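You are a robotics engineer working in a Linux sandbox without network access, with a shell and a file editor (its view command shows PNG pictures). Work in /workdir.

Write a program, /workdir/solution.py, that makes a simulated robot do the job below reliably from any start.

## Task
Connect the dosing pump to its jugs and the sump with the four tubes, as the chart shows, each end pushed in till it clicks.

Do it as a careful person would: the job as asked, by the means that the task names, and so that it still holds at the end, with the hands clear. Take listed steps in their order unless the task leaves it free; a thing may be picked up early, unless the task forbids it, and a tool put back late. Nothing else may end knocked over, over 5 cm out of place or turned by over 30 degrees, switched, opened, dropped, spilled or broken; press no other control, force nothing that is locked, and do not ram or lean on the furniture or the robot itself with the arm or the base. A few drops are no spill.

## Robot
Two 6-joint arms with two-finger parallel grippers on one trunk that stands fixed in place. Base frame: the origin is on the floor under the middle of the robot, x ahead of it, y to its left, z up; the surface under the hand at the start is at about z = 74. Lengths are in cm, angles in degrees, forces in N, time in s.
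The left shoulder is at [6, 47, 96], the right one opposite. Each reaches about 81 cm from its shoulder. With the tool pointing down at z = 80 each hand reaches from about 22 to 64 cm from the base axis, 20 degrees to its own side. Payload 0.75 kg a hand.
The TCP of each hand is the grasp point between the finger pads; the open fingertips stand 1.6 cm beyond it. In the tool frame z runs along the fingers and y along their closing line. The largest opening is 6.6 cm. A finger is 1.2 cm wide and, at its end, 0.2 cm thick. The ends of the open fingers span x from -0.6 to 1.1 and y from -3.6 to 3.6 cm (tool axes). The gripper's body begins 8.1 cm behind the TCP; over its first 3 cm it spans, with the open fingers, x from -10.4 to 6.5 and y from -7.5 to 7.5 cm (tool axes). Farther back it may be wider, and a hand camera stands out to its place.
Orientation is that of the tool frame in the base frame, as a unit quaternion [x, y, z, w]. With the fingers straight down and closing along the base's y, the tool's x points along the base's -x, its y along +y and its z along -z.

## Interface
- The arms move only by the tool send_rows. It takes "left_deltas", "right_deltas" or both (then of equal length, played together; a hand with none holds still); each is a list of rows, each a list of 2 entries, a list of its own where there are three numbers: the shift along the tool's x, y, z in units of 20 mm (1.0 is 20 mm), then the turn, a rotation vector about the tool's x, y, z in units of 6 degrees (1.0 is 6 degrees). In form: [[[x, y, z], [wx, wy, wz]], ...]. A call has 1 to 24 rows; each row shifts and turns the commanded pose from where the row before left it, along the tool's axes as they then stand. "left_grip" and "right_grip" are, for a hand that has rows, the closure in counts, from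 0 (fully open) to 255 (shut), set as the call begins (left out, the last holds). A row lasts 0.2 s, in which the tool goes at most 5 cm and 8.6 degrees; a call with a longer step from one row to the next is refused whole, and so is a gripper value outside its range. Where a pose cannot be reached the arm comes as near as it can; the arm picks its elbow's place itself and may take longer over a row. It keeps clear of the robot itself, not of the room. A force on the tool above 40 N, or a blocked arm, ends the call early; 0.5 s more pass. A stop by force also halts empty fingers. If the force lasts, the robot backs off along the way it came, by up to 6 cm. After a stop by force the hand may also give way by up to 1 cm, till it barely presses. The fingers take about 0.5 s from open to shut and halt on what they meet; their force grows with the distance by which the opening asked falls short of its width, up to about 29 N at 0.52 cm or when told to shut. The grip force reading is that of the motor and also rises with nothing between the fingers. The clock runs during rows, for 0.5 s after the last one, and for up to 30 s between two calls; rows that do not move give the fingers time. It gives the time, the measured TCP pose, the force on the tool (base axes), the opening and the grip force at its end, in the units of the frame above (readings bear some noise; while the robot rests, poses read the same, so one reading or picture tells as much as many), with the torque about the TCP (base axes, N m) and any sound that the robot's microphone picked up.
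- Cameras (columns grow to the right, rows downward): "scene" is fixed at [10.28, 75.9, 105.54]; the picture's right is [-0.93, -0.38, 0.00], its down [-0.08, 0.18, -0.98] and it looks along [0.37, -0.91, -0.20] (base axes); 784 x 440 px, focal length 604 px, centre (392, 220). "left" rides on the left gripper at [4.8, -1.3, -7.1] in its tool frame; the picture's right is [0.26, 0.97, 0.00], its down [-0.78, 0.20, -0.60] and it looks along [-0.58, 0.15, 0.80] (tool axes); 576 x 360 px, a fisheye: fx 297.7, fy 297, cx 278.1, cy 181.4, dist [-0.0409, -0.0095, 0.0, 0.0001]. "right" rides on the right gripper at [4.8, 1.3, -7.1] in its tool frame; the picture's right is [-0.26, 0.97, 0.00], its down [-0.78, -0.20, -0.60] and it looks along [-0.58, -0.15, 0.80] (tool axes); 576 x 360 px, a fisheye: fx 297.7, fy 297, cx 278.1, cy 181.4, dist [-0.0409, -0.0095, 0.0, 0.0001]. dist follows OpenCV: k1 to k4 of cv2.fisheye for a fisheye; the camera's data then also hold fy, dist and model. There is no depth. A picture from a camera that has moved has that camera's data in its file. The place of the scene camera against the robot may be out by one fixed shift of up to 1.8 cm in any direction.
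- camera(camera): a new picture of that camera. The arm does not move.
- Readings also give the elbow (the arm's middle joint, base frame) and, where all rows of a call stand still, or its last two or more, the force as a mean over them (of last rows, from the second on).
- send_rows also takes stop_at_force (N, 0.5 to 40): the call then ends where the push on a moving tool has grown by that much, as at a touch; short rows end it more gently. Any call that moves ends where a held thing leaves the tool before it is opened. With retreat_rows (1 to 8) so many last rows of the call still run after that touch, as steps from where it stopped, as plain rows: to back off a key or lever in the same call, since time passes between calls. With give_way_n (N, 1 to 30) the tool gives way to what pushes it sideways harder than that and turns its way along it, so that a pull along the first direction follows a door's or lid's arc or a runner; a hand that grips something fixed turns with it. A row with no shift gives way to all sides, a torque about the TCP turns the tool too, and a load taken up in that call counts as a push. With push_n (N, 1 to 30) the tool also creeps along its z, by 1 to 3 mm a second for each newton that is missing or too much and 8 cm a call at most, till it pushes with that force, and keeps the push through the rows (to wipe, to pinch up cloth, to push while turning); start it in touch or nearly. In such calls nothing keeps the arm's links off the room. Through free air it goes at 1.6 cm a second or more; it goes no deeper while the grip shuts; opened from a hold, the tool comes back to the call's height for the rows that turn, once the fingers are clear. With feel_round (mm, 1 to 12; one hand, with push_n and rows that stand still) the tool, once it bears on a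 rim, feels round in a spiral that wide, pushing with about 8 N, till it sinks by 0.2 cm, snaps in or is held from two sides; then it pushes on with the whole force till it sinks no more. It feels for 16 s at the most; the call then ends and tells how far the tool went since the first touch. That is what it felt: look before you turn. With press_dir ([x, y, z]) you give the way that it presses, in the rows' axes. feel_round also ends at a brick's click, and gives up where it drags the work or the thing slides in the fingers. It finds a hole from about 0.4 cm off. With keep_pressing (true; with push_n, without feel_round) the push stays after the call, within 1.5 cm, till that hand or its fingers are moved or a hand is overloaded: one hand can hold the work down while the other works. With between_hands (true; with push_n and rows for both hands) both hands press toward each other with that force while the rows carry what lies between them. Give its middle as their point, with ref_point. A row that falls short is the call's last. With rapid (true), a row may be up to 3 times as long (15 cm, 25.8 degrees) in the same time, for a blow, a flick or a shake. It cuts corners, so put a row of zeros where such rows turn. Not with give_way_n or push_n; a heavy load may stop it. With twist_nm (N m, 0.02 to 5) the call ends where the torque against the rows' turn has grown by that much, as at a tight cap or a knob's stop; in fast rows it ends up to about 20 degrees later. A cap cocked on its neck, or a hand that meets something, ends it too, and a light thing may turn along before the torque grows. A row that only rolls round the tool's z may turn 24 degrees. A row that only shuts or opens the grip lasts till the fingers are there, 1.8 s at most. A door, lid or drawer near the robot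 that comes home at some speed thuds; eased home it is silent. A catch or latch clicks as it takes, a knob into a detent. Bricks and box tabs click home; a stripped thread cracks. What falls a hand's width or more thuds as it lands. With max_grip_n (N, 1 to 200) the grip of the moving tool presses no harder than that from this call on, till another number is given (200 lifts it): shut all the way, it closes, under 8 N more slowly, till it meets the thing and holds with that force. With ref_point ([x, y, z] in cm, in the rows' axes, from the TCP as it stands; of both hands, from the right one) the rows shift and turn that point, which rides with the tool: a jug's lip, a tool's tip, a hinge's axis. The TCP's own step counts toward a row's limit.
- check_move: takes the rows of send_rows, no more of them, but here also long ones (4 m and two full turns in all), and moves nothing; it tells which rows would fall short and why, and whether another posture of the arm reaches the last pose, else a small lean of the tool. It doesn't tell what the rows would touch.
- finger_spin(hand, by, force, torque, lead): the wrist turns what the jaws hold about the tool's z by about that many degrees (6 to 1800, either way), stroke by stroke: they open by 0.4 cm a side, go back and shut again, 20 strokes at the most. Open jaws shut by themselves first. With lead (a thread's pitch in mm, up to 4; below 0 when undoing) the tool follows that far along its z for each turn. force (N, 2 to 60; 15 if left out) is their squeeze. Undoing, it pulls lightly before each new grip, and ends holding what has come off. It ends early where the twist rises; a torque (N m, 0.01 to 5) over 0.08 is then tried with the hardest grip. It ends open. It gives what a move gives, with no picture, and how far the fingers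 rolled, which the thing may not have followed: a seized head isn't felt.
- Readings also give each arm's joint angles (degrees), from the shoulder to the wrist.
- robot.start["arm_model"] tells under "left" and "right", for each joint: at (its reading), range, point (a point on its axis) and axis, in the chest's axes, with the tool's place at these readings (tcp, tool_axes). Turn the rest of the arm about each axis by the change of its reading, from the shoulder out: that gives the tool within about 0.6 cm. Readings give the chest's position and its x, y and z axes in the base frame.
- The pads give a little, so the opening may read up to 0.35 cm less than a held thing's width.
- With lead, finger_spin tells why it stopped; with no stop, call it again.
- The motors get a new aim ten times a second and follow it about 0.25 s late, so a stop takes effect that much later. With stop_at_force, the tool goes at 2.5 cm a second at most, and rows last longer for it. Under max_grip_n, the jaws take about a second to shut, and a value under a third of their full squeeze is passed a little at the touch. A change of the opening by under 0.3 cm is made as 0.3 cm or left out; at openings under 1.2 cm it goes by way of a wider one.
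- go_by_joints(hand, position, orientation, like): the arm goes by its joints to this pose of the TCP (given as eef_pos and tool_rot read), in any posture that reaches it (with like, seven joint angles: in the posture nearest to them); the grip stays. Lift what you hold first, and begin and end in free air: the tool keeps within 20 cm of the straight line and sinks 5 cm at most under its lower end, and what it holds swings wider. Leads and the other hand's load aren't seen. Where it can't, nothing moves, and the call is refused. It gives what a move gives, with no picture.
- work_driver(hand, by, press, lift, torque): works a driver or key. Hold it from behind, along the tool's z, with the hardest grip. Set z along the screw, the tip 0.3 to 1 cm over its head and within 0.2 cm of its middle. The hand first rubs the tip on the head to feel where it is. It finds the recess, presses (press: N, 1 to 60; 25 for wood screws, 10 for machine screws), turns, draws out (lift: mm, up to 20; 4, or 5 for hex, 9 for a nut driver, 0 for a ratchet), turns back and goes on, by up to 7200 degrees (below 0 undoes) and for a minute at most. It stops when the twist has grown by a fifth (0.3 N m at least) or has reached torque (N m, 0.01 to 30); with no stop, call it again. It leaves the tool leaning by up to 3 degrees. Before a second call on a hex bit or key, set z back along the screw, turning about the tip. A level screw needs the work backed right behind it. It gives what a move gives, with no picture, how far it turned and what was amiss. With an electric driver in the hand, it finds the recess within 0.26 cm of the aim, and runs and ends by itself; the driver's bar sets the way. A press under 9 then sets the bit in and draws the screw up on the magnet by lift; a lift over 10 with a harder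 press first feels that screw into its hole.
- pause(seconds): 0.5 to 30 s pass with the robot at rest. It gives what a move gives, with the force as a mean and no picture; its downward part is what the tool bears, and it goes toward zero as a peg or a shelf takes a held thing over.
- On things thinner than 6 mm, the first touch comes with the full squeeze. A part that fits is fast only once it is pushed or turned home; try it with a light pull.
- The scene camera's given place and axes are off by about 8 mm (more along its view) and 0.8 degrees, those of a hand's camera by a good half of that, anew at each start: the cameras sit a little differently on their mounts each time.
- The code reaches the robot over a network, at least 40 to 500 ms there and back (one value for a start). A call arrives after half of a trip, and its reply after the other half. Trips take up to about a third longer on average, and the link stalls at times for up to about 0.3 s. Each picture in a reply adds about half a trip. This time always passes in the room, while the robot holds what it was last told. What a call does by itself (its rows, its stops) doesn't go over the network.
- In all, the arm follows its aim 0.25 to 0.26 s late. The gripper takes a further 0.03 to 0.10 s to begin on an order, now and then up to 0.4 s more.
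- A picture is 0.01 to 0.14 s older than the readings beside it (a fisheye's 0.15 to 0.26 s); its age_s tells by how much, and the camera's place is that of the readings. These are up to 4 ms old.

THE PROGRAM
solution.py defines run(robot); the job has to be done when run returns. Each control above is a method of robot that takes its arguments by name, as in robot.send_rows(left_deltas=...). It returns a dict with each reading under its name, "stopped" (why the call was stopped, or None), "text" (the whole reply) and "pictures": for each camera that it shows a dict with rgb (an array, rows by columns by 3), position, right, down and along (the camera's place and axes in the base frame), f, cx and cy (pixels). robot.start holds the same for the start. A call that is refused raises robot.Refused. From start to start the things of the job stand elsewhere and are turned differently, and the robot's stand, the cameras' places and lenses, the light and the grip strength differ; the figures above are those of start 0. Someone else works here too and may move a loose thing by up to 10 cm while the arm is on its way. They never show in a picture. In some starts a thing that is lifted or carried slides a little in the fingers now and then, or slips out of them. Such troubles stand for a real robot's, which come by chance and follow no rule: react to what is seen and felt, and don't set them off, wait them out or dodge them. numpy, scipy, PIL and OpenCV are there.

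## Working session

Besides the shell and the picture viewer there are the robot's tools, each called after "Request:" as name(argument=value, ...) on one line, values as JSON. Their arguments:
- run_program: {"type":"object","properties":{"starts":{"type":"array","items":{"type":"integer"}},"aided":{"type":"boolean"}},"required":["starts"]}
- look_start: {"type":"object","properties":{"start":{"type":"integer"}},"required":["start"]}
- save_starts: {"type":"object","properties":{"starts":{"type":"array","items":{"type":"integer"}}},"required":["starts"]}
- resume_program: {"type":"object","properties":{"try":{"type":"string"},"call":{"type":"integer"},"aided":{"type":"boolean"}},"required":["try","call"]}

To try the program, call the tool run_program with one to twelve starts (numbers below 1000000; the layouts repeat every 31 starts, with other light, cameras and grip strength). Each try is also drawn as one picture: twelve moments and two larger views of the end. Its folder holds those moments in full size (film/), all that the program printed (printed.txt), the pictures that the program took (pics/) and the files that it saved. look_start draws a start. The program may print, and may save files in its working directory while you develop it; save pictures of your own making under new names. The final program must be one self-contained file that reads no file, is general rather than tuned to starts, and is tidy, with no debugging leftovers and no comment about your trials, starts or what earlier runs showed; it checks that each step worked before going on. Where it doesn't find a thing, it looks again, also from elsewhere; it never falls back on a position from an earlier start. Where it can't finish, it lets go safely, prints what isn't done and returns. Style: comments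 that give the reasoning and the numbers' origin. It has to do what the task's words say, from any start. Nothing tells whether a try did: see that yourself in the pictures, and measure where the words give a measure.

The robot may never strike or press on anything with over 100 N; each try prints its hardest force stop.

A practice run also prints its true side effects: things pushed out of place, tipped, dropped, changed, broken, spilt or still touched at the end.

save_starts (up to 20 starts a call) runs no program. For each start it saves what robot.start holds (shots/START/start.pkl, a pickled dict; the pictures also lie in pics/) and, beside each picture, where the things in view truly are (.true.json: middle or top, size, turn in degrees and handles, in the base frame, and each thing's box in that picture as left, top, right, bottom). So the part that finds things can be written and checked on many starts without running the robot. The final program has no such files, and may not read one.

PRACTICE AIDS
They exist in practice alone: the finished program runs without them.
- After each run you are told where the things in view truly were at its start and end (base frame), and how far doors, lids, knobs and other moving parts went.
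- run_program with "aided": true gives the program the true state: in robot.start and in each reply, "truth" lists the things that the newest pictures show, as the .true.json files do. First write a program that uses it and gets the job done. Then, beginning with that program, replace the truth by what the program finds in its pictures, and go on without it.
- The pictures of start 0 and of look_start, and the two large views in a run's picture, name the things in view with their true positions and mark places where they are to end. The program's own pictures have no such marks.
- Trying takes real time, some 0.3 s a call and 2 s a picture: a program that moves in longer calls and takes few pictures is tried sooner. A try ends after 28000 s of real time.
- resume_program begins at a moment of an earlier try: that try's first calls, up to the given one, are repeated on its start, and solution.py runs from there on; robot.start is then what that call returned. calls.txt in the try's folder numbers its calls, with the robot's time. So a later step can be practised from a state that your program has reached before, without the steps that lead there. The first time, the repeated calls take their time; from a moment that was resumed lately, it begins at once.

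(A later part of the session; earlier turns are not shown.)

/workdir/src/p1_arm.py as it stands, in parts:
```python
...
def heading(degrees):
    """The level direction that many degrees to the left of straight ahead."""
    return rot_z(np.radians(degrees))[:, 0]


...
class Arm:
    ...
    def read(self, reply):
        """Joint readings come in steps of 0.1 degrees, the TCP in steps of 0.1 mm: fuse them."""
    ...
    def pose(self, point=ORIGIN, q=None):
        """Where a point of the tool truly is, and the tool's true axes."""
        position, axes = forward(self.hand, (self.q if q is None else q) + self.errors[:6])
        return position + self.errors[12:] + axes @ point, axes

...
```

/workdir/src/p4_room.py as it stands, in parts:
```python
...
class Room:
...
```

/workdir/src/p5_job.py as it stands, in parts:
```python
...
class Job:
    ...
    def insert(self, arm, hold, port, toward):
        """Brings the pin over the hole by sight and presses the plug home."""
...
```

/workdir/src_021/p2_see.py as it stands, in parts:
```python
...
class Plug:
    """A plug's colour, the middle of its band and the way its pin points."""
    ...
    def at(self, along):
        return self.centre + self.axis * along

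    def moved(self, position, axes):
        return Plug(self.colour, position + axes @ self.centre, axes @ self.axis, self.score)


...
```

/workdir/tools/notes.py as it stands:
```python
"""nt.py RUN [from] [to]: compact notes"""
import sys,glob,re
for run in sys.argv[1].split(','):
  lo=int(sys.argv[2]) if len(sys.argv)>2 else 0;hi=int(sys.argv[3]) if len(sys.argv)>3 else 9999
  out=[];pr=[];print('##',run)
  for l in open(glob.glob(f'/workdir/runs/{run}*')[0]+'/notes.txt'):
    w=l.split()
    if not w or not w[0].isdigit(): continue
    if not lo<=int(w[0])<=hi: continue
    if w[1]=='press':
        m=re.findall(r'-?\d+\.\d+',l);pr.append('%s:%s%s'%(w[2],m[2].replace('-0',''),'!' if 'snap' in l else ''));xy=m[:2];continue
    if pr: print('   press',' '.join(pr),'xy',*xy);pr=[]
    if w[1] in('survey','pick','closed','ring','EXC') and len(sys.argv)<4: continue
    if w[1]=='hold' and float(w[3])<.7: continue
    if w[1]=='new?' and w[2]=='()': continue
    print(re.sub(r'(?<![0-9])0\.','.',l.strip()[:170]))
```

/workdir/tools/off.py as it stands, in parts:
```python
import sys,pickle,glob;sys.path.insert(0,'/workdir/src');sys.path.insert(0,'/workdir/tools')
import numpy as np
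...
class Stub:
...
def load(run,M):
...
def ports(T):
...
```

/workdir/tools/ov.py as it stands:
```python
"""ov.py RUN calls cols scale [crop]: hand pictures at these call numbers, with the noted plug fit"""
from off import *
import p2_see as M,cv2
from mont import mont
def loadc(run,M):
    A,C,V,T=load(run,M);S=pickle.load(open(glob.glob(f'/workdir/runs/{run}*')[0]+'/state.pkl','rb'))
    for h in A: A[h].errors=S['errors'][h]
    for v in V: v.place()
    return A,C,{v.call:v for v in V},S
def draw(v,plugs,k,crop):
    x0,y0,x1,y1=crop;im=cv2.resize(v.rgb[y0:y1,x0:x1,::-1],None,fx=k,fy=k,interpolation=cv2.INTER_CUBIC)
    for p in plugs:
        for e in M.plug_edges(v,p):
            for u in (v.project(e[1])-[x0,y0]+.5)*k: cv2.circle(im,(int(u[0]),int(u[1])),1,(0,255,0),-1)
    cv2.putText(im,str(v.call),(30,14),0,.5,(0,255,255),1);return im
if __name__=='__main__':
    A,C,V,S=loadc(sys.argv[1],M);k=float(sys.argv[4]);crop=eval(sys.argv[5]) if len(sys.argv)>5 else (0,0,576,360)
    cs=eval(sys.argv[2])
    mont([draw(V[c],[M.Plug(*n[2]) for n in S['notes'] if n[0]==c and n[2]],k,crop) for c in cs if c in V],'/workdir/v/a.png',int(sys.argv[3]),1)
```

```bash
cd /workdir; python tools/notes.py 022_start27,022_start14 | cut -c1-150 | grep -v "hang\|plugs"
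```

```text
## 022_start27
50 way buffer jug (.01 left [24.79 3.54 74.75] [-.15 -.99 -.01] (40 0 3.20) True)
63 held [-.47 -.00 .84] [.79 -.01 .61] (.77 .76) err[-.39 -.29 -.21]
68 insert buffer jug left -70
80 at .03 0 [.03 -.06 -.06] [.01 -.01 -1.00]
   press 4:.21 6:.39 8:.51 11:.61 14:.66 17:.81 20:-1.00! xy 0.05 -0.02
96 new? (([36.31 -.28 75.78] [-.74 .04 -.67] .61))
96 way pump B in (.11 right [36.31 -.28 75.78] [-.74 .04 -.67] (40 0 3.20) True)
109 held [-.29 .04 .82] [.76 -.01 .65] (.58 .55) err[-.34 -.23 .03]
109 insert pump B in right 20
121 at .03 0 [.13 .00 -.06] [.01 .00 -1.00]
   press 4:.26 6:.41 8:.52 11:.61 14:.64 17:-1.00! xy -0.03 0.04
131 way calcium jug (.16 left [37.54 -4.11 74.76] [.10 -1.00 -.01] (40 0 3.20) True)
144 held [-.50 -.02 .78] [.78 -.00 .63] (.80 .79) err[-.40 -.27 -.14]
149 insert calcium jug left -120
161 at .03 0 [.01 -.05 -.01] [.01 -.00 -1.00]
   press 4:.34 6:.46 8:.50 11:.64 14:.67 17:.73 20:-1.09! xy 0.05 -0.03
176 new? (([30.18 16.26 75.83] [-.72 .12 -.68] .61))
176 way pump A in (.12 left [30.18 16.26 75.83] [-.72 .12 -.68] (40 0 3.20) True)
189 held [-.26 -.06 .62] [.73 .00 .68] (.76 .76) err[-.39 -.24 -.05]
189 insert pump A in left 10
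201 at .03 0 [.03 .10 -.06] [-.01 .01 -1.00]
   press 4:.32 6:.39 8:.49 11:.55 14:.61 17:.66 20:-1.03! xy 0.10 -0.02
212 way sump A (.01 right [30.57 -23.42 74.74] [.19 .98 -.00] (40 0 3.20) True)
225 held [-.58 -.03 1.01] [.81 -.01 .58] (.75 .70) err[-.51 -.36 -.36]
230 insert sump A right 60
242 at .03 0 [.06 -.03 .03] [.00 .00 -1.00]
   press 4:.05 6:.06 8:.07 xy 0.05 -0.02
254 at .20 0 [.11 .25 -.03] [.01 .01 -1.00]
   press 4:.20 6:.30 8:.39 11:.47 14:.56 17:.60 20:-1.02! xy 0.07 -0.01
288 new? (([41.79 -8.58 76.21] [-.49 .07 -.87] .64) ([41.52 -8.69 78.09] [-.37 .05 -.93] .57))
288 way pump A out (.58 right [41.79 -8.58 76.21] [-.49 .07 -.87] (33 0 3.20) True)
291 TROUBLE the plug is no longer where it was
297 new? (([41.80 -8.59 76.29] [-.47 .06 -.88] .65))
297 way pump A out (.58 right [41.80 -8.59 76.29] [-.47 .06 -.88] (33 0 3.20) True)
299 TROUBLE the plug is no longer where it was
305 new? (([41.82 -8.59 76.33] [-.46 .08 -.88] .69))
305 way pump A out (.58 right [41.82 -8.59 76.33] [-.46 .08 -.88] (33 0 3.20) True)
307 TROUBLE the plug is no longer where it was
321 new? (([41.95 -8.54 76.05] [-.48 .07 -.88] .76))
321 way pump A out (.63 right [41.95 -8.54 76.05] [-.48 .07 -.88] (33 0 3.20) True)
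323 TROUBLE the plug is no longer where it was
335 new? (([41.79 -8.55 76.14] [-.63 .04 -.78] .68))
335 way pump A out (.96 right [41.79 -8.55 76.14] [-.63 .04 -.78] (33 0 3.20) True)
348 held [-.38 .04 .82] [.81 -.01 .58] (.58 .58) err[-.38 -.22 -.04]
348 insert pump A out right 0
360 at .03 0 [.05 -.00 -.07] [.01 .00 -1.00]
   press 4:.25 6:.41 8:.49 11:.55 14:.63 17:.67 20:-1.04! xy 0.02 0.05
371 way sump B (.01 right [29.45 -12.16 74.72] [-.60 .80 -.00] (40 0 3.20) True)
383 held [-.55 -.03 1.04] [.81 -.01 .59] (.80 .79) err[-.38 -.32 -.35]
388 insert sump B right 60
400 at .03 0 [.18 -.00 -.04] [.01 .00 -1.00]
   press 4:.05 6:.05 8:.06 xy 0.18 -0.05
412 at .20 0 [.14 .15 -.07] [.02 .02 -1.00]
   press 4:.10 6:.11 8:.14 xy 0.06 0.02
424 at -.15 0 [-.04 -.19 -.01] [.03 .03 -1.00]
   press 4:.02 6:.03 8:.03 xy 0.06 -0.08
436 at .03 .17 [-.12 .33 .01] [.04 .04 -1.00]
   press 4:0.01 6:.00 8:.00 xy 0.02 0.20
449 at .03 -.17 [.23 -.09 -.04] [.03 .01 -1.00]
   press 4:.05 6:.05 8:.06 xy 0.08 -0.04
461 at .35 0 [.06 .43 -.08] [.05 .03 -1.00]
   press 4:.12 6:.29 8:.39 11:.45 14:.55 17:.62 20:.98! xy 0.09 -0.00
477 new? (([32.40 -18.93 75.75] [-.70 -.27 -.67] .58))
477 way pump B out (.39 right [32.40 -18.93 75.75] [-.70 -.27 -.67] (40 0 3.20) True)
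491 held [-.24 .02 .85] [.74 -.02 .67] (.58 .56) err[-.47 -.28 -.05]
491 insert pump B out right 0
503 at .03 0 [.06 -.03 -.04] [.00 -.00 -1.00]
## 022_start14
50 way calcium jug (.03 left [33.83 -9.48 74.73] [-.26 -.97 -.01] (40 0 3.20) True)
63 held [-.34 -.00 .78] [.77 .00 .64] (.72 .73) err[.58 -.16 -.20]
68 insert calcium jug left -110
80 at .03 0 [-.05 -.07 -.08] [.00 -.00 -1.00]
   press 4:.35 6:.47 8:.52 11:.57 14:.65 17:-1.08! xy 0.02 0.01
94 new? (([36.13 13.20 75.66] [-.75 .31 -.59] .61))
94 way pump A in (1.09 left [36.13 13.20 75.66] [-.75 .31 -.59] (33 0 3.20) True)
106 held [-.34 -.00 .84] [.83 .01 .56] (.76 .59) err[.52 -.18 -.08]
106 insert pump A in left -10
118 at .03 0 [.01 .03 -.17] [.00 .00 -1.00]
   press 4:.36 6:.45 8:.51 11:.59 14:.64 17:-1.02! xy 0.12 0.06
128 way buffer jug (4.69 right [39.61 -4.08 74.73] [-.44 -.90 -.00] (0 0 3.20) False)
141 held [-.59 .02 1.48] [1.00 -.04 .03] (.73 .66) err[.70 .02 -.46]
141 lay down [37.00 -5.61 74.75] [-.29 -.96 .00] (1.86 0)
151 new? (([44.34 -6.06 74.68] [-.10 -1.00 -.02] .87) ([36.99 -5.92 74.70] [-.26 -.96 -.02] .87))
151 way buffer jug (.29 left [36.99 -5.92 74.70] [-.26 -.96 -.02] (40 0 3.20) True)
165 held [-.36 .00 .74] [.75 .00 .66] (.82 .79) err[.60 -.18 -.09]
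170 insert buffer jug left -90
182 at .03 0 [-.01 -.12 -.06] [-.00 .00 -1.00]
   press 4:.32 6:.43 8:.47 11:.56 14:.62 17:-1.09! xy -0.02 -0.02
199 new? (([36.11 -5.21 75.69] [-.76 .25 -.59] .75))
199 way pump B in (.04 right [36.11 -5.21 75.69] [-.76 .25 -.59] (40 0 3.20) True)
211 held [-.28 .06 .78] [.75 .00 .66] (.76 .75) err[.67 -.11 -.01]
211 insert pump B in right 60
223 at .03 0 [-.03 .11 -.08] [.00 .01 -1.00]
   press 4:.31 6:.45 8:.52 11:.61 14:.64 17:-1.06! xy -0.07 0.09
233 way sump A (.01 right [29.47 -22.85 74.74] [.30 .95 -.00] (40 0 3.20) True)
246 held [-.50 -.00 .96] [.81 -.00 .59] (.70 .69) err[.71 -.02 -.24]
251 insert sump A right 50
263 at .03 0 [.09 -.05 -.04] [.01 .00 -1.00]
   press 4:.08 6:.08 8:.08 xy 0.06 -0.07
275 at .20 0 [.03 .19 -.08] [.03 .00 -1.00]
   press 4:.10 6:.10 8:.11 xy -0.06 0.04
287 at -.15 0 [-.13 -.08 -.01] [.04 .01 -1.00]
   press 4:.08 6:.08 8:.08 xy -0.02 0.02
299 at .03 .17 [-.14 .04 -.02] [.05 .03 -1.00]
   press 4:.05 6:.05 8:.05 xy 0.05 -0.07
312 at .03 -.17 [.22 -.10 -.05] [.02 .00 -1.00]
   press 4:.08 6:.08 8:.10 xy 0.09 -0.03
324 at .35 0 [.28 .31 -.06] [.04 .01 -1.00]
   press 4:.21 6:.35 8:.40 11:.49 14:.55 17:.57 20:.64 23:-1.24! xy -0.07 -0.17
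341 new? (([40.82 -17.29 75.57] [-.89 .00 -.45] .66))
341 way pump A out (2.63 right [40.82 -17.29 75.57] [-.89 .00 -.45] (40 10 3.20) True)
354 held [-.31 .07 .92] [.78 .01 .62] (.70 .51) err[.64 -.04 -.10]
354 insert pump A out right 0
366 at .03 0 [.07 .04 -.03] [.01 .00 -1.00]
   press 4:.21 6:.33 8:.44 11:.56 14:.60 17:.99! xy 0.03 -0.00
376 way sump B (.01 right [41.43 -18.93 74.75] [.30 .95 -.00] (40 0 3.20) True)
388 held [-.47 -.01 1.12] [.83 -.01 .56] (.69 .70) err[.58 -.11 -.42]
393 insert sump B right 50
405 at .03 0 [.02 .02 -.06] [.01 -.00 -1.00]
   press 4:.08 6:.07 8:.07 xy -0.00 0.02
417 at .20 0 [.19 .20 -.08] [.02 .01 -1.00]
   press 4:.11 6:.11 8:.11 xy 0.11 0.08
429 at -.15 0 [-.03 -.12 -.02] [.04 .02 -1.00]
   press 4:0.00 6:.01 8:.01 xy 0.11 0.03
442 at .03 .17 [-.03 .23 -.01] [.02 .00 -1.00]
   press 4:.08 6:.08 8:.07 xy 0.04 0.08
454 at .03 -.17 [.14 -.08 -.04] [.03 .01 -1.00]
   press 4:.06 6:.06 8:.07 xy 0.03 -0.00
466 at .35 0 [.28 .16 -.07] [.05 .02 -1.00]
   press 4:.14 6:.14 8:.35 11:.48 14:.56 17:.64 20:.99! xy 0.07 -0.09
500 GIVE UP the blue plug is not to be found
```

View /workdir/runs/022_start27/film.png

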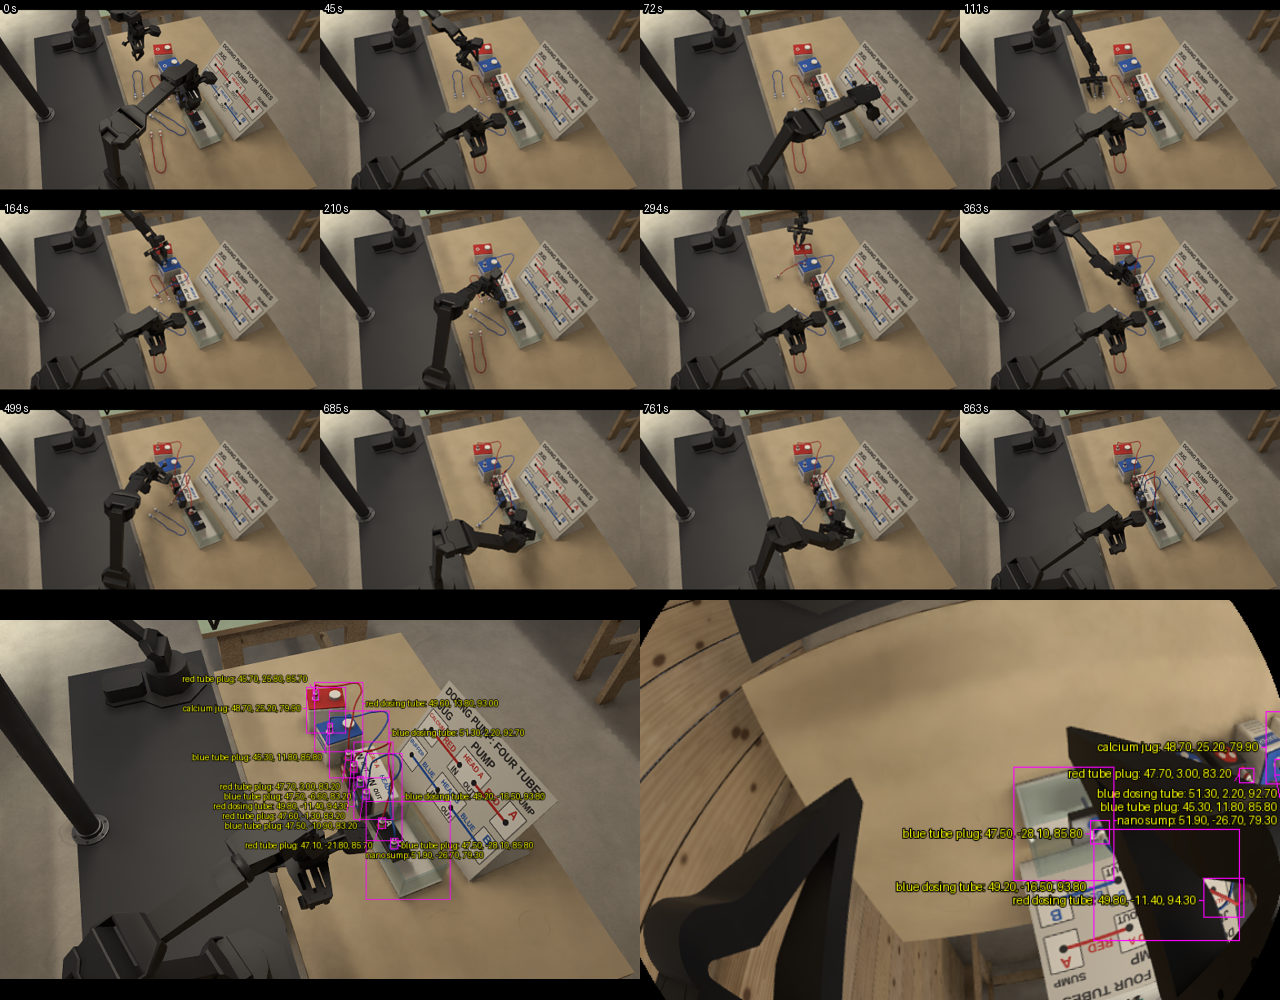

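```bash
cd /workdir; cat > tools/t12.py <<'E'
"""t12.py RUNGLOB: in-hand prior vs fit vs truth, and mate direction"""
from off import *
import re
for d in sorted(glob.glob(f'/workdir/runs/{sys.argv[1]}*')):
    L=pickle.load(open(d+'/log.pkl','rb'));N=pickle.load(open(d+'/state.pkl','rb'))['notes'];txt={}
    for l in open(d+'/notes.txt'):
        w=l.split()
        if len(w)>2 and w[1] in('held','pick') and 'err' in l: txt[int(w[0]),w[1]]=np.array(re.findall(r'-?\d+\.\d+',l.split('err')[1]),float)
    print(d[-8:]);closed=None;o=''
    for i,(c,a,p) in enumerate(N):
        if a[0]=='way': o='%-11s %s'%(a[1],a[2][1][0]);hang=None;first=True
        if a[0]=='pick view': pe=txt.get((c,'pick'))
        if a[0]=='closed': closed=a
        if a[0]=='held' and first and closed:
            first=False;ax=a[2];n=np.array([-ax[2],0,ax[0]]);wa=p[2];wn=np.array([0,0,-1.])+wa*wa[2];wn/=np.linalg.norm(wn)
            e=(txt[c,'held']-pe*[1,1,0])@wn;dn=(a[1]-closed[2])@n
            o+=' dip%3.0f fit_err%5.2f prior_err%5.2f dang%4.1f'%(-np.degrees(np.arcsin(wa[2])),e,e-dn,np.degrees(np.arcsin(ax[2])-np.arcsin(closed[3][2])))
        if a[0]=='hang': hang=a
        if a[0]=='insert': n_=a[3]
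        if a[0]=='at': off=a[1:3]
        if a[0]=='press' and 'snap' in a[4]:
            o+=' off%s n%d'%(off,n_)
            if hang:
                P={}
                for k in range(c,min(c+25,len(L))):
                    if k>c+3 and any(x[0]<=k and x[0]>c and x[1][0]=='closed' for x in N): break
                    for t in L[k][2].get('truth') or []:
                        if t['name']==p_col+' tube plug': P[tuple(t['centre'])]=1
                port=hang[1]-5*np.array([np.cos(np.radians(hang[2])),np.sin(np.radians(hang[2])),0])
                S={tuple(t['centre']) for t in L[0][2]['truth']}
                o+=' d%.0f mate'%hang[2]+' '.join(' %.0f@%.0f'%(np.linalg.norm((np.array(q)-port)[:2]),np.degrees(np.arctan2(q[1]-port[1],q[0]-port[0]))) for q in {tuple(np.round(q)) for q in P if q[2]<82 and q not in S})
            print('  ',o)
        if p: p_col=p[0]
E
cd tools; python t12.py 022
```

```text
2_start0
   buffer jug  l dip  2 fit_err 0.19 prior_err 0.09 dang-2.7 off(0.2, 0) n-70 d-120 mate 25@-92  24@-94
   calcium jug l dip  3 fit_err 0.23 prior_err 0.16 dang-1.6 off(0.03, 0) n-110 d-130 mate 19@-101  19@-101  19@-104
   pump A in   l dip  5 fit_err 0.23 prior_err-0.01 dang-0.9 off(0.03, 0) n10
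   sump A      r dip  5 fit_err 0.25 prior_err 0.28 dang-2.3 off(0.2, 0) n60 d120 mate 19@92  17@92  8@79  16@96
   sump B      r dip  6 fit_err 0.21 prior_err 0.25 dang-5.3 off(0.2, 0) n60 d130 mate 12@151  20@90  12@151
_start13
   sump A      r dip  4 fit_err 0.36 prior_err 0.25 dang-4.0 off(0.35, 0) n60 d110 mate 18@95  20@115  19@104  16@127
_start14
   calcium jug l dip  5 fit_err 0.19 prior_err 0.23 dang-0.4 off(0.03, 0) n-110 d-140 mate 18@-164
   pump A in   l dip 41 fit_err 0.05 prior_err 0.02 dang 0.8 off(0.03, 0) n-10
   buffer jug  l dip  5 fit_err 0.08 prior_err 0.18 dang 0.8 off(0.03, 0) n-90 d-120 mate 19@-140
   pump B in   r dip 39 fit_err 0.05 prior_err 0.02 dang 1.3 off(0.03, 0) n60
   sump A      r dip  5 fit_err 0.24 prior_err 0.19 dang-3.1 off(0.35, 0) n50 d120 mate 17@128
   pump A out  r dip 37 fit_err 0.07 prior_err-0.06 dang-1.5 off(0.03, 0) n0
   sump B      r dip  6 fit_err 0.41 prior_err 0.05 dang-5.2 off(0.35, 0) n50 d120 mate 14@59
_start19
   buffer jug  l dip  4 fit_err 0.19 prior_err 0.24 dang 0.8 off(0.03, 0) n-60 d-140 mate 6@-130  24@-104  24@-113
   pump B in   l dip 26 fit_err 0.16 prior_err 0.10 dang-0.2 off(0.03, 0) n10
   calcium jug l dip  3 fit_err-0.04 prior_err 0.02 dang-0.6 off(0.03, 0) n-100 d-120 mate 10@-111  10@-117  9@-114  13@-101
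_start27
   buffer jug  l dip  2 fit_err 0.21 prior_err 0.13 dang-1.4 off(0.03, 0) n-70 d-120 mate 15@-128
   pump B in   r dip 40 fit_err 0.03 prior_err-0.05 dang 0.7 off(0.03, 0) n20
   calcium jug l dip  3 fit_err 0.14 prior_err 0.10 dang-1.1 off(0.03, 0) n-120 d-130 mate 18@-148
   pump A in   l dip 46 fit_err-0.03 prior_err 0.10 dang 2.9 off(0.03, 0) n10
   sump A      r dip  5 fit_err 0.36 prior_err 0.21 dang-3.6 off(0.2, 0) n60 d120 mate 15@104  15@108
   pump A out  r dip 64 fit_err 0.12 prior_err 0.09 dang 2.2 off(0.03, 0) n0
   sump B      r dip  6 fit_err 0.35 prior_err 0.20 dang-4.0 off(0.35, 0) n60 d130 mate 18@148
   pump B out  r dip 43 fit_err 0.04 prior_err-0.00 dang 1.6 off(0.03, 0) n0
2_start4
   buffer jug  l dip  1 fit_err-0.05 prior_err 0.04 dang-0.7 off(0.03, 0) n-60 d-140 mate 11@-140
   pump B in   l dip 55 fit_err-0.07 prior_err 0.22 dang 1.8 off(0.03, 0) n10
   calcium jug l dip  3 fit_err 0.01 prior_err 0.10 dang-0.5 off(0.03, 0) n-110 d-130 mate 18@-155  33@-126
   pump A in   l dip 38 fit_err-0.01 prior_err 0.05 dang 1.2 off(0.03, 0) n20
   sump A      r dip  4 fit_err 0.12 prior_err 0.07 dang 2.6 off(0.2, 0) n70 d130 mate 25@100
   sump B      r dip  7 fit_err 0.13 prior_err 0.11 dang-2.0 off(0.2, 0) n60 d130 mate 7@117
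```

```bash
cd /workdir; python tools/notes.py 022_start13 0 200| cut -c1-140 | grep -v "hang\|pick view\|closed\|ring\|survey"| head -40;  python tools/notes.py 022_start19 260 400 | cut -c1-140 | grep -v "hang\|plugs\|pick view\|closed"; python tools/notes.py 022_start0 90 260 | cut -c1-140 | grep -v "hang\|plugs\|pick view\|closed"
```

```text
## 022_start13
50 plugs ((red [44.96 2.85 74.69] -80.23) (red [36.94 -11.93 74.76] 74.60) (red [49.53 3.25 74.71] -81.58) (red [31.19 -10.39 74.70] 79.27) 
50 way buffer jug (.01 left [35.34 6.09 74.70] [.08 -1.00 -.01] (40 0 3.20) True)
63 held [-.44 .04 .78] [.79 -.00 .61] (.76 .76) err[.27 .33 -.17]
68 insert buffer jug left -70
80 at .03 0 [.01 -.08 -.10] [-.01 -.00 -1.00]
   press 4:.24 6:.45 8:.50 11:.59 14:.65 17:.69 20:.90 23:-1.20 26:-1.21 8:-1.19 17:-1.20 23:-1.22 29:-1.23 8:-1.18 17:-1.19 23:-1.21 29:-1.
101 TROUBLE the left arm stopped: stopped in row 7 (left hand): the force on the tool passed its limit at 40 N (the readings are from after 
103 lay down [43.00 18.00 74.75] [.45 .89 .00] (37.50 0)
104 GIVE UP the left arm stopped: stopped in row 20 (left hand): the force on the tool passed its limit at 40 N (the readings are from after
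104 way calcium jug (1.12 left [44.96 2.85 74.69] [.17 -.99 .00] (33 0 3.20) True)
111 TROUBLE the left arm stopped: stopped in row 3 (left hand): the force on the tool passed its limit at 63 N (the readings are from after 
117 new? (([49.24 2.61 74.87] [.07 -1.00 .03] .88))
117 way calcium jug (1.36 left [49.24 2.61 74.87] [.07 -1.00 .03] (33 10 3.20) True)
123 TROUBLE the left arm stopped: stopped in row 4 (left hand): the force on the tool passed its limit at 44 N (the readings are from after 
129 new? (([49.24 2.49 74.78] [.04 -1.00 .03] .89))
129 way calcium jug (2.60 left [49.24 2.49 74.78] [.04 -1.00 .03] (33 10 2.30) True)
135 TROUBLE the left arm stopped: stopped in row 6 (left hand): the force on the tool passed its limit at 52 N (the readings are from after 
141 new? (([49.23 2.44 74.80] [.04 -1.00 -.03] .91))
141 way calcium jug (1.71 left [49.23 2.44 74.80] [.04 -1.00 -.03] (40 10 2.30) True)
146 TROUBLE the left arm stopped: stopped in row 3 (left hand): the force on the tool passed its limit at 42 N (the readings are from after 
152 new? (([49.23 2.42 74.73] [.04 -1.00 -.01] .96) ([41.95 2.55 74.79] [-.18 -.95 .26] .80))
152 way calcium jug (2.46 left [49.23 2.42 74.73] [.04 -1.00 -.01] (40 10 2.30) True)
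157 TROUBLE the left arm stopped: stopped in row 3 (left hand): the force on the tool passed its limit at 54 N (the readings are from after 
163 new? (([49.18 2.41 74.80] [.03 -1.00 -.04] .89) ([42.05 2.53 74.87] [-.15 -.96 .22] .82))
163 way calcium jug (1.26 left [42.05 2.53 74.87] [-.15 -.96 .22] (33 0 3.20) True)
168 TROUBLE the left arm stopped: stopped in row 2 (left hand): the force on the tool passed its limit at 45 N (the readings are from after 
174 new? (([49.23 2.35 74.73] [.03 -1.00 -.01] .86))
174 way calcium jug (2.05 left [49.23 2.35 74.73] [.03 -1.00 -.01] (40 10 2.30) True)
179 TROUBLE the left arm stopped: stopped in row 3 (left hand): the force on the tool passed its limit at 66 N (the readings are from after 
181 GIVE UP no plug could be put into the calcium jug
181 way sump A (.01 right [36.94 -11.93 74.76] [.27 .96 -.00] (40 0 3.20) True)
195 held [-.53 -.01 1.03] [.81 -.01 .59] (.76 .73) err[.42 .28 -.46]
200 insert sump A right 60
## 022_start19
265 new? (([43.63 24.60 76.20] [-.38 .35 -.86] .72))
265 way pump A in (1.32 left [43.63 24.60 76.20] [-.38 .35 -.86] (33 -20 3.20) True)
267 TROUBLE the plug is no longer where it was
273 new? (([43.62 24.60 76.23] [-.37 .35 -.86] .68))
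273 way pump A in (1.35 left [43.62 24.60 76.23] [-.37 .35 -.86] (33 -20 3.20) True)
275 TROUBLE the plug is no longer where it was
277 GIVE UP no plug could be put into the pump A in
277 way sump A (.02 right [35.40 -13.27 74.70] [.17 .99 -.00] (40 0 3.20) True)
291 held [-.20 .00 .49] [.78 -.04 .62] (.72 .73) err[-.23 -.05 -.35]
296 insert sump A right 70
299 ring [.02 .02 .10] .98
301 ring [-.06 -.01 .11] 1.00
304 ring [-.03 .01 .11] .99
308 at .03 0 [.04 -.01 -.09] [-.00 .01 -1.00]
   press 4:.12 6:.12 8:.13 xy 0.05 -0.02
316 held [-.08 .05 .39] [.85 .00 .52] (.52 .49) err[-.25 .22 -.02]
316 ring [-.03 .02 .11] .99
320 at .20 0 [.06 .16 -.14] [-.06 -.07 -1.00]
   press 4:.36 6:.41 8:.40 11:.42 14:.46 17:.49 20:.97 23:-1.25 26:-1.27 8:-1.26 17:-1.27 23:-1.28 xy -0.02 -0.18
333 TROUBLE the right arm stopped: stopped in row 5 (right hand): the force on the tool passed its limit at 42 N (the readings are from afte
335 lay down [43.00 -16.78 74.75] [.32 -.95 .00] (31.44 0)
336 GIVE UP the right arm stopped: stopped in row 19 (right hand): the force on the tool passed its limit at 41 N (the readings are from aft
336 way sump B (.09 right [43.47 -1.59 74.72] [.29 .96 -.01] (40 0 3.20) True)
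350 held [-2.28 -.03 2.79] [.98 .08 .18] (.13 .24) err[-.43 -.54 -2.17]
350 TROUBLE the plug lies askew in the fingers
361 new? (([42.82 -2.13 74.89] [.41 .91 -.03] .85) ([31.54 -.34 74.85] [-.10 .99 -.01] .77))
361 way sump B (.01 right [31.54 -.34 74.85] [-.10 .99 -.01] (40 0 3.20) True)
373 held [-.46 .01 1.02] [.82 -.02 .57] (.73 .79) err[-.28 .01 -.29]
378 insert sump B right 70
381 ring [-.38 .55 -.03] .14
381 TROUBLE the sump B is not where it was
383 lay down [43.00 -21.99 74.75] [1.00 -.02 .00] (34.90 0)
384 GIVE UP the right arm stopped: stopped in row 20 (right hand): the force on the tool passed its limit at 43 N (the readings are from aft
## 022_start0
93 at .20 0 [.10 -.16 -.07] [.05 -.10 -.99]
   press 4:.26 6:.33 8:.46 11:.59 14:.63 17:-1.02! xy 0.06 0.06
110 new? (([46.39 -9.33 75.47] [.34 -.74 -.58] .69))
110 GIVE UP the blue plug lies where it cannot be taken
110 way calcium jug (.00 left [33.80 -5.52 74.74] [-.25 -.97 .00] (40 0 3.20) True)
124 held [-.48 .11 1.01] [.79 .00 .62] (.73 .75) err[.17 .26 -.23]
129 insert calcium jug left -110
132 ring [.13 .34 -.03] .92
134 ring [.18 .22 .01] .94
137 ring [.19 .19 -.00] .84
141 at .03 0 [-.03 -.07 .09] [-.01 -.00 -1.00]
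   press 4:.17 6:.42 8:.53 11:.63 14:-1.09! xy -0.02 -0.14
162 new? (([43.54 6.68 75.81] [.51 -.71 -.49] .56))
162 way pump A in (2.32 right [43.54 6.68 75.81] [.51 -.71 -.49] (33 35 2.30) True)
176 held [-.39 .02 1.24] [.91 -.01 .41] (.65 .65) err[.09 .35 -.23]
176 insert pump A in right 20
180 ring [.09 .12 .08] .10
180 TROUBLE the pump A in is not where it was
182 lay down [40.00 3.49 74.75] [.99 -.16 .00] (24.21 0)
199 new? (([41.11 3.44 74.68] [.49 -.87 -.06] .89))
199 way pump A in (1.49 left [41.11 3.44 74.68] [.49 -.87 -.06] (33 0 3.20) True)
207 TROUBLE the left arm stopped: stopped in row 3 (left hand): the force on the tool passed its limit at 46 N (the readings are from after 
213 new? (([41.25 3.42 74.75] [.48 -.88 .03] .78))
213 way pump A in (5.71 left [41.25 3.42 74.75] [.48 -.88 .03] (30 0 3.20) False)
221 TROUBLE the left arm stopped: stopped in row 3 (left hand): the force on the tool passed its limit at 49 N (the readings are from after 
227 new? (([41.28 3.39 74.83] [.50 -.87 -.00] .80))
227 way pump A in (2.89 left [41.28 3.39 74.83] [.50 -.87 -.00] (33 0 3.20) True)
234 TROUBLE the left arm stopped: stopped in row 6 (left hand): the force on the tool passed its limit at 45 N (the readings are from after 
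240 new? (([41.13 3.42 74.95] [.48 -.88 .01] .67))
240 way pump A in (2.42 left [41.13 3.42 74.95] [.48 -.88 .01] (33 20 2.30) True)
253 held [-.70 .05 1.33] [.85 -.02 .52] (.62 .61) err[.27 .29 -.23]
253 insert pump A in left 10
257 ring [-.03 -.12 -.07] .96
259 ring [-.16 -.14 -.03] .89
```

```bash
cd /workdir/tools; cat > /tmp/a.py <<'E'
import sys;sys.path.insert(0,'/workdir/tools')
from off import *
import collections
for run in ('022_start13','022_start19'):
    L=pickle.load(open(f'/workdir/runs/{run}/log.pkl','rb'))
    for i in ((86,87,88,89) if '13' in run else (326,327,328)):
        print(run,i,L[i][2]['text'][:60].replace('\n','|'),'...',[l for l in L[i][2]['text'].splitlines() if 'heard' in l or 'sound' in l],[(t['centre']) for t in L[i][2]['truth'] if 'plug' in t['name'] and t['centre'][2]>80])
C=collections.Counter()
for d in glob.glob('/workdir/runs/022*'):
    for i,(n,k,r) in enumerate(pickle.load(open(d+'/log.pkl','rb'))):
        for l in r.get('text','').splitlines():
            if 'heard' in l: C[n,l[l.index('heard'):][:80]]+=1
print(C);print(L[326][2]['text'])
E
python /tmp/a.py; cat > tools_trk2.py <<'E'
from off import *
d=glob.glob(f'/workdir/runs/{sys.argv[1]}*')[0];L=pickle.load(open(d+'/log.pkl','rb'));col=sys.argv[2];last=None
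S={tuple(t['centre']) for t in L[int(sys.argv[3])-8][2]['truth']}
for i in range(int(sys.argv[3]),int(sys.argv[4])+1):
    T=L[i][2].get('truth') or []
    P=[t['centre'] for t in T if t['name']==col+' tube plug' and tuple(t['centre']) not in S];U=[(t['centre'],t['top_z']) for t in T if t['name']==col+' dosing tube' and tuple(t['centre']) not in S]
    key=str(np.round(np.array(P)/1.5))
    if key!=last: print(i,sorted(P,key=lambda p:-p[2]),U)
    last=key
E
mv tools_trk2.py trk2.py; grep "hang\|insert" ../runs/022_start14/notes.txt | tail -4; python trk2.py 022_start14 blue 388 480; grep "hang\|insert" ../runs/022_start0/notes.txt | head -4; python trk2.py 022_start0 blue 63 104;  grep "hang\|insert" ../runs/022_start4/notes.txt | head -4; python trk2.py 022_start4 blue 63 95
```

```text
022_start13 86 clock: 159.1|left_eef_pos: [53.62, 17.77, 86.86]|left_tool_r ... [] [[53.7, 16.6, 86.1]]
022_start13 87 clock: 160.8|left_eef_pos: [53.61, 17.8, 86.64]|left_tool_ro ... [] [[53.7, 16.7, 85.9]]
022_start13 88 clock: 162.6|left_eef_pos: [53.56, 17.94, 86.35]|left_tool_r ... [] [[53.7, 16.7, 85.9]]
022_start13 89 clock: 164.4|left_eef_pos: [53.56, 17.94, 86.34]|left_tool_r ... [] [[53.7, 16.7, 85.9]]
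022_start19 326 clock: 665.9|left_eef_pos: [22.22, 41.87, 106.27]|left_tool_ ... [] [[48.0, 32.8, 85.7], [50.3, 1.7, 83.1], [49.9, 22.0, 85.8], [52.7, -12.8, 86.3]]
022_start19 327 clock: 667.8|left_eef_pos: [22.22, 41.87, 106.27]|left_tool_ ... [] [[48.0, 32.8, 85.7], [50.3, 1.7, 83.1], [49.9, 22.0, 85.8], [52.6, -12.9, 86.2]]
022_start19 328 clock: 669.9|left_eef_pos: [22.22, 41.87, 106.27]|left_tool_ ... [] [[48.0, 32.8, 85.7], [50.3, 1.7, 83.1], [49.9, 22.0, 85.8], [52.6, -12.9, 86.1]]
Counter({('send_rows', 'heard: snap'): 30})
clock: 665.9
left_eef_pos: [22.22, 41.87, 106.27]
left_tool_rot: [-0.015, 1.0, -0.013, 0.019]
left_wrist_force: [0.6, 0.0, -0.5]
left_mean force: [0.15, -0.17, -0.24]
left_moment: [-0.02, 0.01, 0.02]
left_grip_width: 6.59
left_finger_force: 0.2
left_joint angles: [16.6, -37.9, 0.0, 122.4, 0.8, 93.0, 18.4]
left_elbow: [-7.09, 50.9, 123.31]
right_eef_pos: [52.92, -13.57, 87.14]
right_tool_rot: [-0.47, 0.757, 0.262, 0.37]
right_wrist_force: [-1.4, 0.5, 21.1]
right_mean force: [-0.35, 0.05, 22.19]
right_moment: [0.1, -0.1, -0.16]
right_grip_width: 1.29
right_finger_force: 33.0
right_joint angles: [24.6, 33.2, 0.0, 96.0, 81.7, 33.5, -105.0]
right_elbow: [25.5, -38.11, 117.8]
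right joints allow a turn about the tool's z of: [280.0, -70.0]
chest position: [-0.01, -0.01, 96.0]
chest axes: [[1.0, 0.0, 0.0003], [0.0, 1.0, -0.0001], [-0.0003, 0.0001, 1.0]]
425 hold change 0.01
438 hold change 0.05
450 hold change 0.19
462 hold change 0.55
388 [[41.0, -18.5, 78.5], [36.6, -16.9, 74.8]] [([35.8, -28.6, 75.4], 78.5)]
389 [[41.0, -18.4, 90.5], [36.2, -15.8, 75.0]] [([37.3, -27.7, 81.8], 90.5)]
390 [[43.1, -25.1, 107.9], [38.7, -40.8, 76.6]] [([42.0, -36.8, 96.0], 109.4)]
391 [[43.0, -25.6, 107.8], [46.2, -33.8, 77.7]] [([49.5, -26.3, 95.5], 109.4)]
392 [[43.3, -25.6, 107.7], [45.8, -21.5, 76.0]] [([40.6, -18.7, 94.6], 109.3)]
393 [[47.0, -32.1, 92.6], [50.5, -23.2, 75.2]] [([41.0, -21.7, 86.1], 94.3)]
394 [[47.1, -38.8, 92.2], [56.8, -24.9, 76.1]] [([53.8, -28.0, 92.2], 97.8)]
395 [[47.1, -38.8, 90.0], [56.8, -24.9, 76.1]] [([53.7, -28.0, 91.5], 97.4)]
397 [[49.2, -36.4, 88.7], [57.1, -25.0, 76.0]] [([55.9, -26.6, 90.9], 96.9)]
400 [[49.0, -36.6, 87.5], [57.1, -25.0, 76.0]] [([55.7, -26.7, 90.6], 96.7)]
411 [[49.0, -36.6, 88.0], [57.2, -25.0, 76.0]] [([55.7, -26.7, 90.7], 96.7)]
412 [[49.0, -36.6, 87.5], [57.2, -25.0, 76.0]] [([55.7, -26.8, 90.6], 96.6)]
423 [[49.1, -36.5, 87.9], [57.2, -25.0, 76.0]] [([55.8, -26.7, 90.7], 96.7)]
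424 [[49.0, -36.6, 87.5], [57.2, -25.0, 76.0]] [([55.7, -26.8, 90.6], 96.6)]
435 [[49.0, -36.5, 88.6], [57.2, -25.0, 76.0]] [([55.8, -26.7, 90.9], 96.8)]
437 [[49.1, -36.5, 87.5], [57.2, -25.0, 76.0]] [([55.8, -26.7, 90.5], 96.6)]
448 [[49.1, -36.5, 88.0], [57.2, -25.0, 76.0]] [([55.8, -26.7, 90.7], 96.7)]
449 [[49.0, -36.5, 87.6], [57.2, -25.0, 76.0]] [([55.7, -26.8, 90.6], 96.6)]
460 [[49.1, -36.6, 88.0], [57.2, -25.0, 76.0]] [([55.8, -26.8, 90.7], 96.7)]
461 [[49.0, -36.6, 87.5], [57.2, -25.0, 76.0]] [([55.7, -26.8, 90.6], 96.6)]
470 [[49.3, -36.4, 86.2], [57.2, -25.0, 76.0]] [([55.6, -27.0, 90.2], 96.4)]
66 hang [41.47 2.67 108.00] 90.66 20.00
68 hang [41.47 2.67 108.00] -120.00 20.00
69 hang [45.22 9.16 92.50] -120.00 0.00
69 insert buffer jug left -70
63 [[33.2, 9.1, 78.5]] [([30.5, 20.2, 75.4], 78.5)]
65 [[33.3, 9.3, 90.3], [28.0, 7.9, 75.0]] [([31.9, 19.2, 81.7], 90.4)]
66 [[41.5, 2.4, 108.0], [34.6, 10.8, 76.8]] [([40.2, 12.2, 95.4], 108.9)]
67 [[41.4, 2.3, 108.4], [48.6, 4.7, 80.3]] [([45.7, -2.7, 97.9], 111.4)]
68 [[41.3, 2.2, 108.2], [40.5, -5.7, 76.3]] [([37.0, -4.3, 95.9], 110.5)]
69 [[44.9, 8.7, 92.6], [39.1, -13.7, 75.0]] [([38.1, 0.7, 83.7], 94.7)]
70 [[46.0, 15.7, 92.0], [44.6, -10.3, 75.4]] [([43.6, 3.6, 88.4], 96.6)]
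71 [[46.4, 15.9, 90.3], [45.7, -9.6, 75.3]] [([43.5, 4.1, 87.6], 95.0)]
73 [[47.3, 13.3, 88.7], [46.4, -10.1, 75.2]] [([43.1, 2.8, 86.7], 93.5)]
76 [[47.6, 13.2, 87.7], [46.4, -10.1, 75.2]] [([42.9, 3.0, 86.1], 92.5)]
87 [[47.6, 13.3, 87.8], [46.4, -10.2, 75.2]] [([42.9, 3.1, 86.1], 92.7)]
88 [[47.4, 13.3, 87.7], [46.4, -10.2, 75.2]] [([42.7, 3.1, 86.0], 92.7)]
97 [[47.6, 13.3, 86.2], [46.4, -10.2, 75.2]] [([42.6, 3.3, 85.2], 91.2)]
66 hang [39.74 14.86 108.00] 100.71 0.00
68 hang [39.74 14.86 108.00] -140.00 0.00
69 hang [45.48 19.68 92.47] -140.00 0.00
69 insert buffer jug left -60
63 [[28.0, 21.7, 78.6], [32.7, 22.5, 74.8]] [([28.0, 33.2, 75.4], 78.6)]
65 [[27.9, 21.6, 85.9], [33.4, 22.0, 74.8]] [([26.6, 31.9, 78.4], 85.9)]
66 [[38.9, 14.2, 107.5], [35.4, 21.2, 76.9]] [([34.8, 22.8, 96.2], 109.5)]
67 [[38.9, 14.3, 107.5], [46.6, 16.5, 76.2]] [([46.6, 12.2, 95.6], 109.4)]
68 [[38.9, 14.3, 107.6], [29.2, 5.9, 76.4]] [([32.9, 6.1, 95.8], 109.6)]
69 [[44.8, 19.4, 92.6], [29.9, 5.7, 76.2]] [([39.6, 6.6, 88.9], 94.8)]
70 [[47.0, 24.9, 92.2], [41.0, 15.2, 75.8]] [([48.7, 15.0, 90.2], 97.2)]
71 [[47.2, 25.0, 90.4], [40.9, 15.3, 75.8]] [([49.1, 15.1, 89.4], 95.4)]
73 [[48.7, 22.7, 88.5], [40.7, 15.4, 75.7]] [([49.2, 13.1, 88.3], 93.7)]
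76 [[48.5, 22.5, 87.6], [40.7, 15.5, 75.7]] [([49.0, 12.9, 87.9], 92.9)]
81 [[48.8, 22.5, 86.7], [40.6, 15.5, 75.7]] [([49.1, 12.8, 87.6], 92.1)]
82 [[48.7, 22.5, 86.5], [40.6, 15.5, 75.7]] [([49.0, 12.8, 87.6], 92.0)]
85 [[48.7, 22.5, 86.2], [40.6, 15.5, 75.7]] [([49.0, 12.8, 87.5], 91.8)]
```

```bash
cd /workdir/tools; cat > t13.py <<'E'
"""t13.py RUNGLOB: error of the aimed plug against the port along n, by truth"""
from off import *
import p5_job as M
R=[]
for d in sorted(glob.glob(f'/workdir/runs/{sys.argv[1]}*')):
    L=pickle.load(open(d+'/log.pkl','rb'));S=pickle.load(open(d+'/state.pkl','rb'));N=S['notes']
    rb=Stub(L[0][2]);A={h:M.Arm(rb,h) for h in M.SIDE}
    for h in A: A[h].errors=S['errors'][h]
    T0={}
    for l in L[:50]:
        for t in l[2].get('truth') or []: T0.setdefault(t['name'],t)
    P=ports(T0.values());room=M.Room()
    for t,(p,y) in zip(room.things,S['things']): t.position,t.yaw=p,y
    print(d[-8:],'yaw err',[round(np.degrees(t.yaw)-((T0[[k for k in T0 if t.name.split()[0] in k][0]]['yaw']+180)%180-90)) for t in room.things])
    for c,a,p in N:
        if a[0]=='closed': closed=a
        if a[0]=='held': held=a
        if a[0]=='insert': port=[q for t in room.things for q in t.ports if q.name==a[1]][0];arm=A[a[2]];n=M.heading(a[3]);first=True
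        if a[0]=='ring': ring=port.centre+a[1];dr=a[1]
        if a[0]=='at' and first:
            first=False;arm.read(L[c][2]);pl=M.Plug('',held[1],held[2]).moved(*arm.pose());pr=M.Plug('',closed[2],closed[3]).moved(*arm.pose())
            t=min((t for t in L[c][2]['truth'] if 'plug' in t['name']),key=lambda t:np.linalg.norm(t['centre']-pl.centre))
            tp=min(P.values(),key=lambda q:np.linalg.norm(q-ring));F=np.array([n,np.cross(M.UP,n),M.UP])
            true=F@(t['centre']-tp)
            print('  %-11s %s'%(port.name,arm.hand[0]),'fit',F@(pl.at(.6)-ring)-true,'prior',F@(pr.at(.6)-ring)-true,'ax %4.1f %4.1f'%tuple(np.degrees([pl.axis@n,pr.axis@n])),'tilt',t.get('tilt'),'ring',F@dr)
print(t)
E
python t13.py 022; python ov.py 022_start27 "[383,225,491,144]" 4 2.4 "(210,40,340,260)"
```

```text
2_start0 yaw err [1, 1, 1, 1]
  buffer jug  l fit [ 0.14  0.15 -0.19] prior [ 0.07  0.07 -0.11] ax  0.9  3.7 tilt 2 ring [-0.09  0.08  0.01]
  calcium jug l fit [ 0.15  0.15 -0.21] prior [ 0.1   0.04 -0.16] ax  0.2  1.8 tilt 4 ring [-0.24  0.11 -0.  ]
  pump A in   l fit [ 0.05 -0.04 -0.16] prior [-0.18 -0.07 -0.17] ax -0.0  0.9 tilt 4 ring [-0.14 -0.12 -0.06]
  sump A      r fit [ 0.24 -0.13 -0.01] prior [ 0.29 -0.1  -0.01] ax  0.3  2.6 tilt 7 ring [ 0.15 -0.03  0.05]
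  sump B      r fit [ 0.28 -0.08 -0.02] prior [ 0.37 -0.08  0.09] ax  0.0  5.3 tilt 8 ring [ 0.06 -0.07  0.07]
_start13 yaw err [1, 0, 0, 0]
  buffer jug  l fit [ 0.18  0.02 -0.18] prior [ 0.15 -0.02 -0.19] ax -0.1  1.3 tilt 4 ring [-0.14  0.02  0.08]
  sump A      r fit [ 0.35 -0.05 -0.11] prior [ 0.14 -0.04 -0.07] ax  0.5  3.5 tilt 3 ring [-0.14  0.09  0.06]
  sump A      r fit [ 0.66 -0.32 -0.11] prior [ 0.59 -0.33 -0.09] ax  0.5  4.5 tilt 4 ring [-0.53  0.38  0.05]
  sump B      r fit [ 0.59 -0.18 -0.03] prior [ 0.71 -0.18 -0.06] ax  0.4  8.6 tilt 6 ring [-0.5   0.18  0.06]
_start14 yaw err [0, 0, 0, 0]
  calcium jug l fit [ 0.07 -0.03 -0.16] prior [ 0.11 -0.03 -0.16] ax  0.2  0.7 tilt 4 ring [-0.22 -0.06  0.09]
  pump A in   l fit [-0.07 -0.03 -0.15] prior [-0.11 -0.03 -0.09] ax -0.0 -0.8 tilt 5 ring [-0.17  0.03 -0.04]
  buffer jug  l fit [ 0.11 -0.08 -0.14] prior [ 0.2  -0.09 -0.12] ax -0.0 -0.8 tilt 4 ring [-0.2  -0.02  0.04]
  pump B in   r fit [ 0.03  0.12 -0.16] prior [-0.01  0.06 -0.16] ax  0.7 -0.6 tilt 3 ring [0.   0.05 0.09]
  sump A      r fit [ 0.13 -0.07 -0.07] prior [ 0.11 -0.07 -0.04] ax  0.6  3.6 tilt 7 ring [ 0.18 -0.03  0.11]
  pump A out  r fit [-0.07  0.01 -0.11] prior [-0.18 -0.07 -0.05] ax  0.5  2.0 tilt 2 ring [0.02 0.02 0.04]
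  sump B      r fit [ 0.39 -0.1  -0.09] prior [ 0.09 -0.08 -0.04] ax  0.3  5.5 tilt 7 ring [ 0.07 -0.06  0.09]
_start19 yaw err [0, 0, 0, 0]
  buffer jug  l fit [-0.05 -0.05 -0.14] prior [-0.   -0.02 -0.17] ax  0.7 -0.1 tilt 4 ring [-0.19 -0.05  0.09]
  pump B in   l fit [ 0.01  0.05 -0.12] prior [-0.04  0.07 -0.11] ax  0.3  0.5 tilt 0 ring [-0.08 -0.04  0.05]
  calcium jug l fit [-0.05 -0.09 -0.11] prior [ 0.02 -0.05 -0.14] ax -0.0  0.6 tilt 2 ring [-0.08 -0.03  0.04]
  sump A      r fit [ 0.23 -0.05 -0.12] prior [ 0.51 -0.03 -0.23] ax  0.6  3.2 tilt 9 ring [0.   0.03 0.11]
_start27 yaw err [0, -1, -1, 0]
  buffer jug  l fit [ 0.09 -0.01 -0.14] prior [ 0.03 -0.   -0.14] ax  1.0  2.4 tilt 2 ring [-0.06 -0.06  0.11]
  pump B in   r fit [-0.05 -0.03 -0.14] prior [-0.14 -0.06 -0.13] ax  0.6 -0.1 tilt 3 ring [0.01 0.06 0.04]
  calcium jug l fit [-0.01  0.05 -0.19] prior [-0.03  0.07 -0.2 ] ax -0.1  1.0 tilt 3 ring [-0.07 -0.05  0.13]
  pump A in   l fit [-0.03  0.04 -0.14] prior [ 0.07  0.1  -0.15] ax -0.4 -3.3 tilt 5 ring [-0.08  0.02  0.14]
  sump A      r fit [ 0.23 -0.1   0.  ] prior [ 0.12 -0.07 -0.03] ax  0.1  3.7 tilt 6 ring [0.06 0.01 0.02]
  pump A out  r fit [-0.11  0.05 -0.15] prior [-0.17  0.01 -0.14] ax  0.4 -1.8 tilt 2 ring [0.01 0.07 0.06]
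  sump B      r fit [ 0.23 -0.05 -0.07] prior [ 0.12 -0.01 -0.05] ax  0.5  4.5 tilt 6 ring [0.05 0.03 0.  ]
  pump B out  r fit [-0.07  0.04 -0.12] prior [-0.13  0.03 -0.13] ax  0.2 -1.3 tilt 3 ring [0.02 0.07 0.04]
2_start4 yaw err [1, 1, 0, 0]
  buffer jug  l fit [ 0.02 -0.01 -0.24] prior [ 0.11 -0.01 -0.28] ax  0.4  1.1 tilt 3 ring [-0.02  0.03  0.08]
  pump B in   l fit [-0.21  0.06 -0.05] prior [ 0.07  0.07 -0.22] ax -0.4 -2.2 tilt 5 ring [-0.05 -0.    0.05]
  calcium jug l fit [ 0.07 -0.   -0.2 ] prior [ 0.16 -0.   -0.21] ax -0.4  0.2 tilt 5 ring [-0.19  0.1   0.05]
  pump A in   l fit [-0.06  0.   -0.13] prior [-0.38  0.01  0.04] ax -0.1  0.8 tilt 5 ring [-0.02 -0.02 -0.02]
  pump A in   l fit [ 0.66 -0.4  -0.13] prior [ 0.71 -0.38 -0.13] ax -0.3 -1.4 tilt 4 ring [-0.75  0.44  0.02]
  sump A      r fit [ 0.22  0.   -0.1 ] prior [ 0.14  0.   -0.11] ax -0.2 -2.7 tilt 6 ring [-0.03  0.03 -0.  ]
  sump B      r fit [ 0.22 -0.14 -0.08] prior [ 0.22 -0.16 -0.07] ax  0.4  2.4 tilt 7 ring [-0.15  0.11 -0.01]
{'name': 'blue tube plug', 'centre': [46.4, -20.0, 86.7], 'size': [1.5, 1.5, 4.2], 'yaw': 58.0, 'tilt': 7, 'foot_top_z': [84.5, 88.8]}
```

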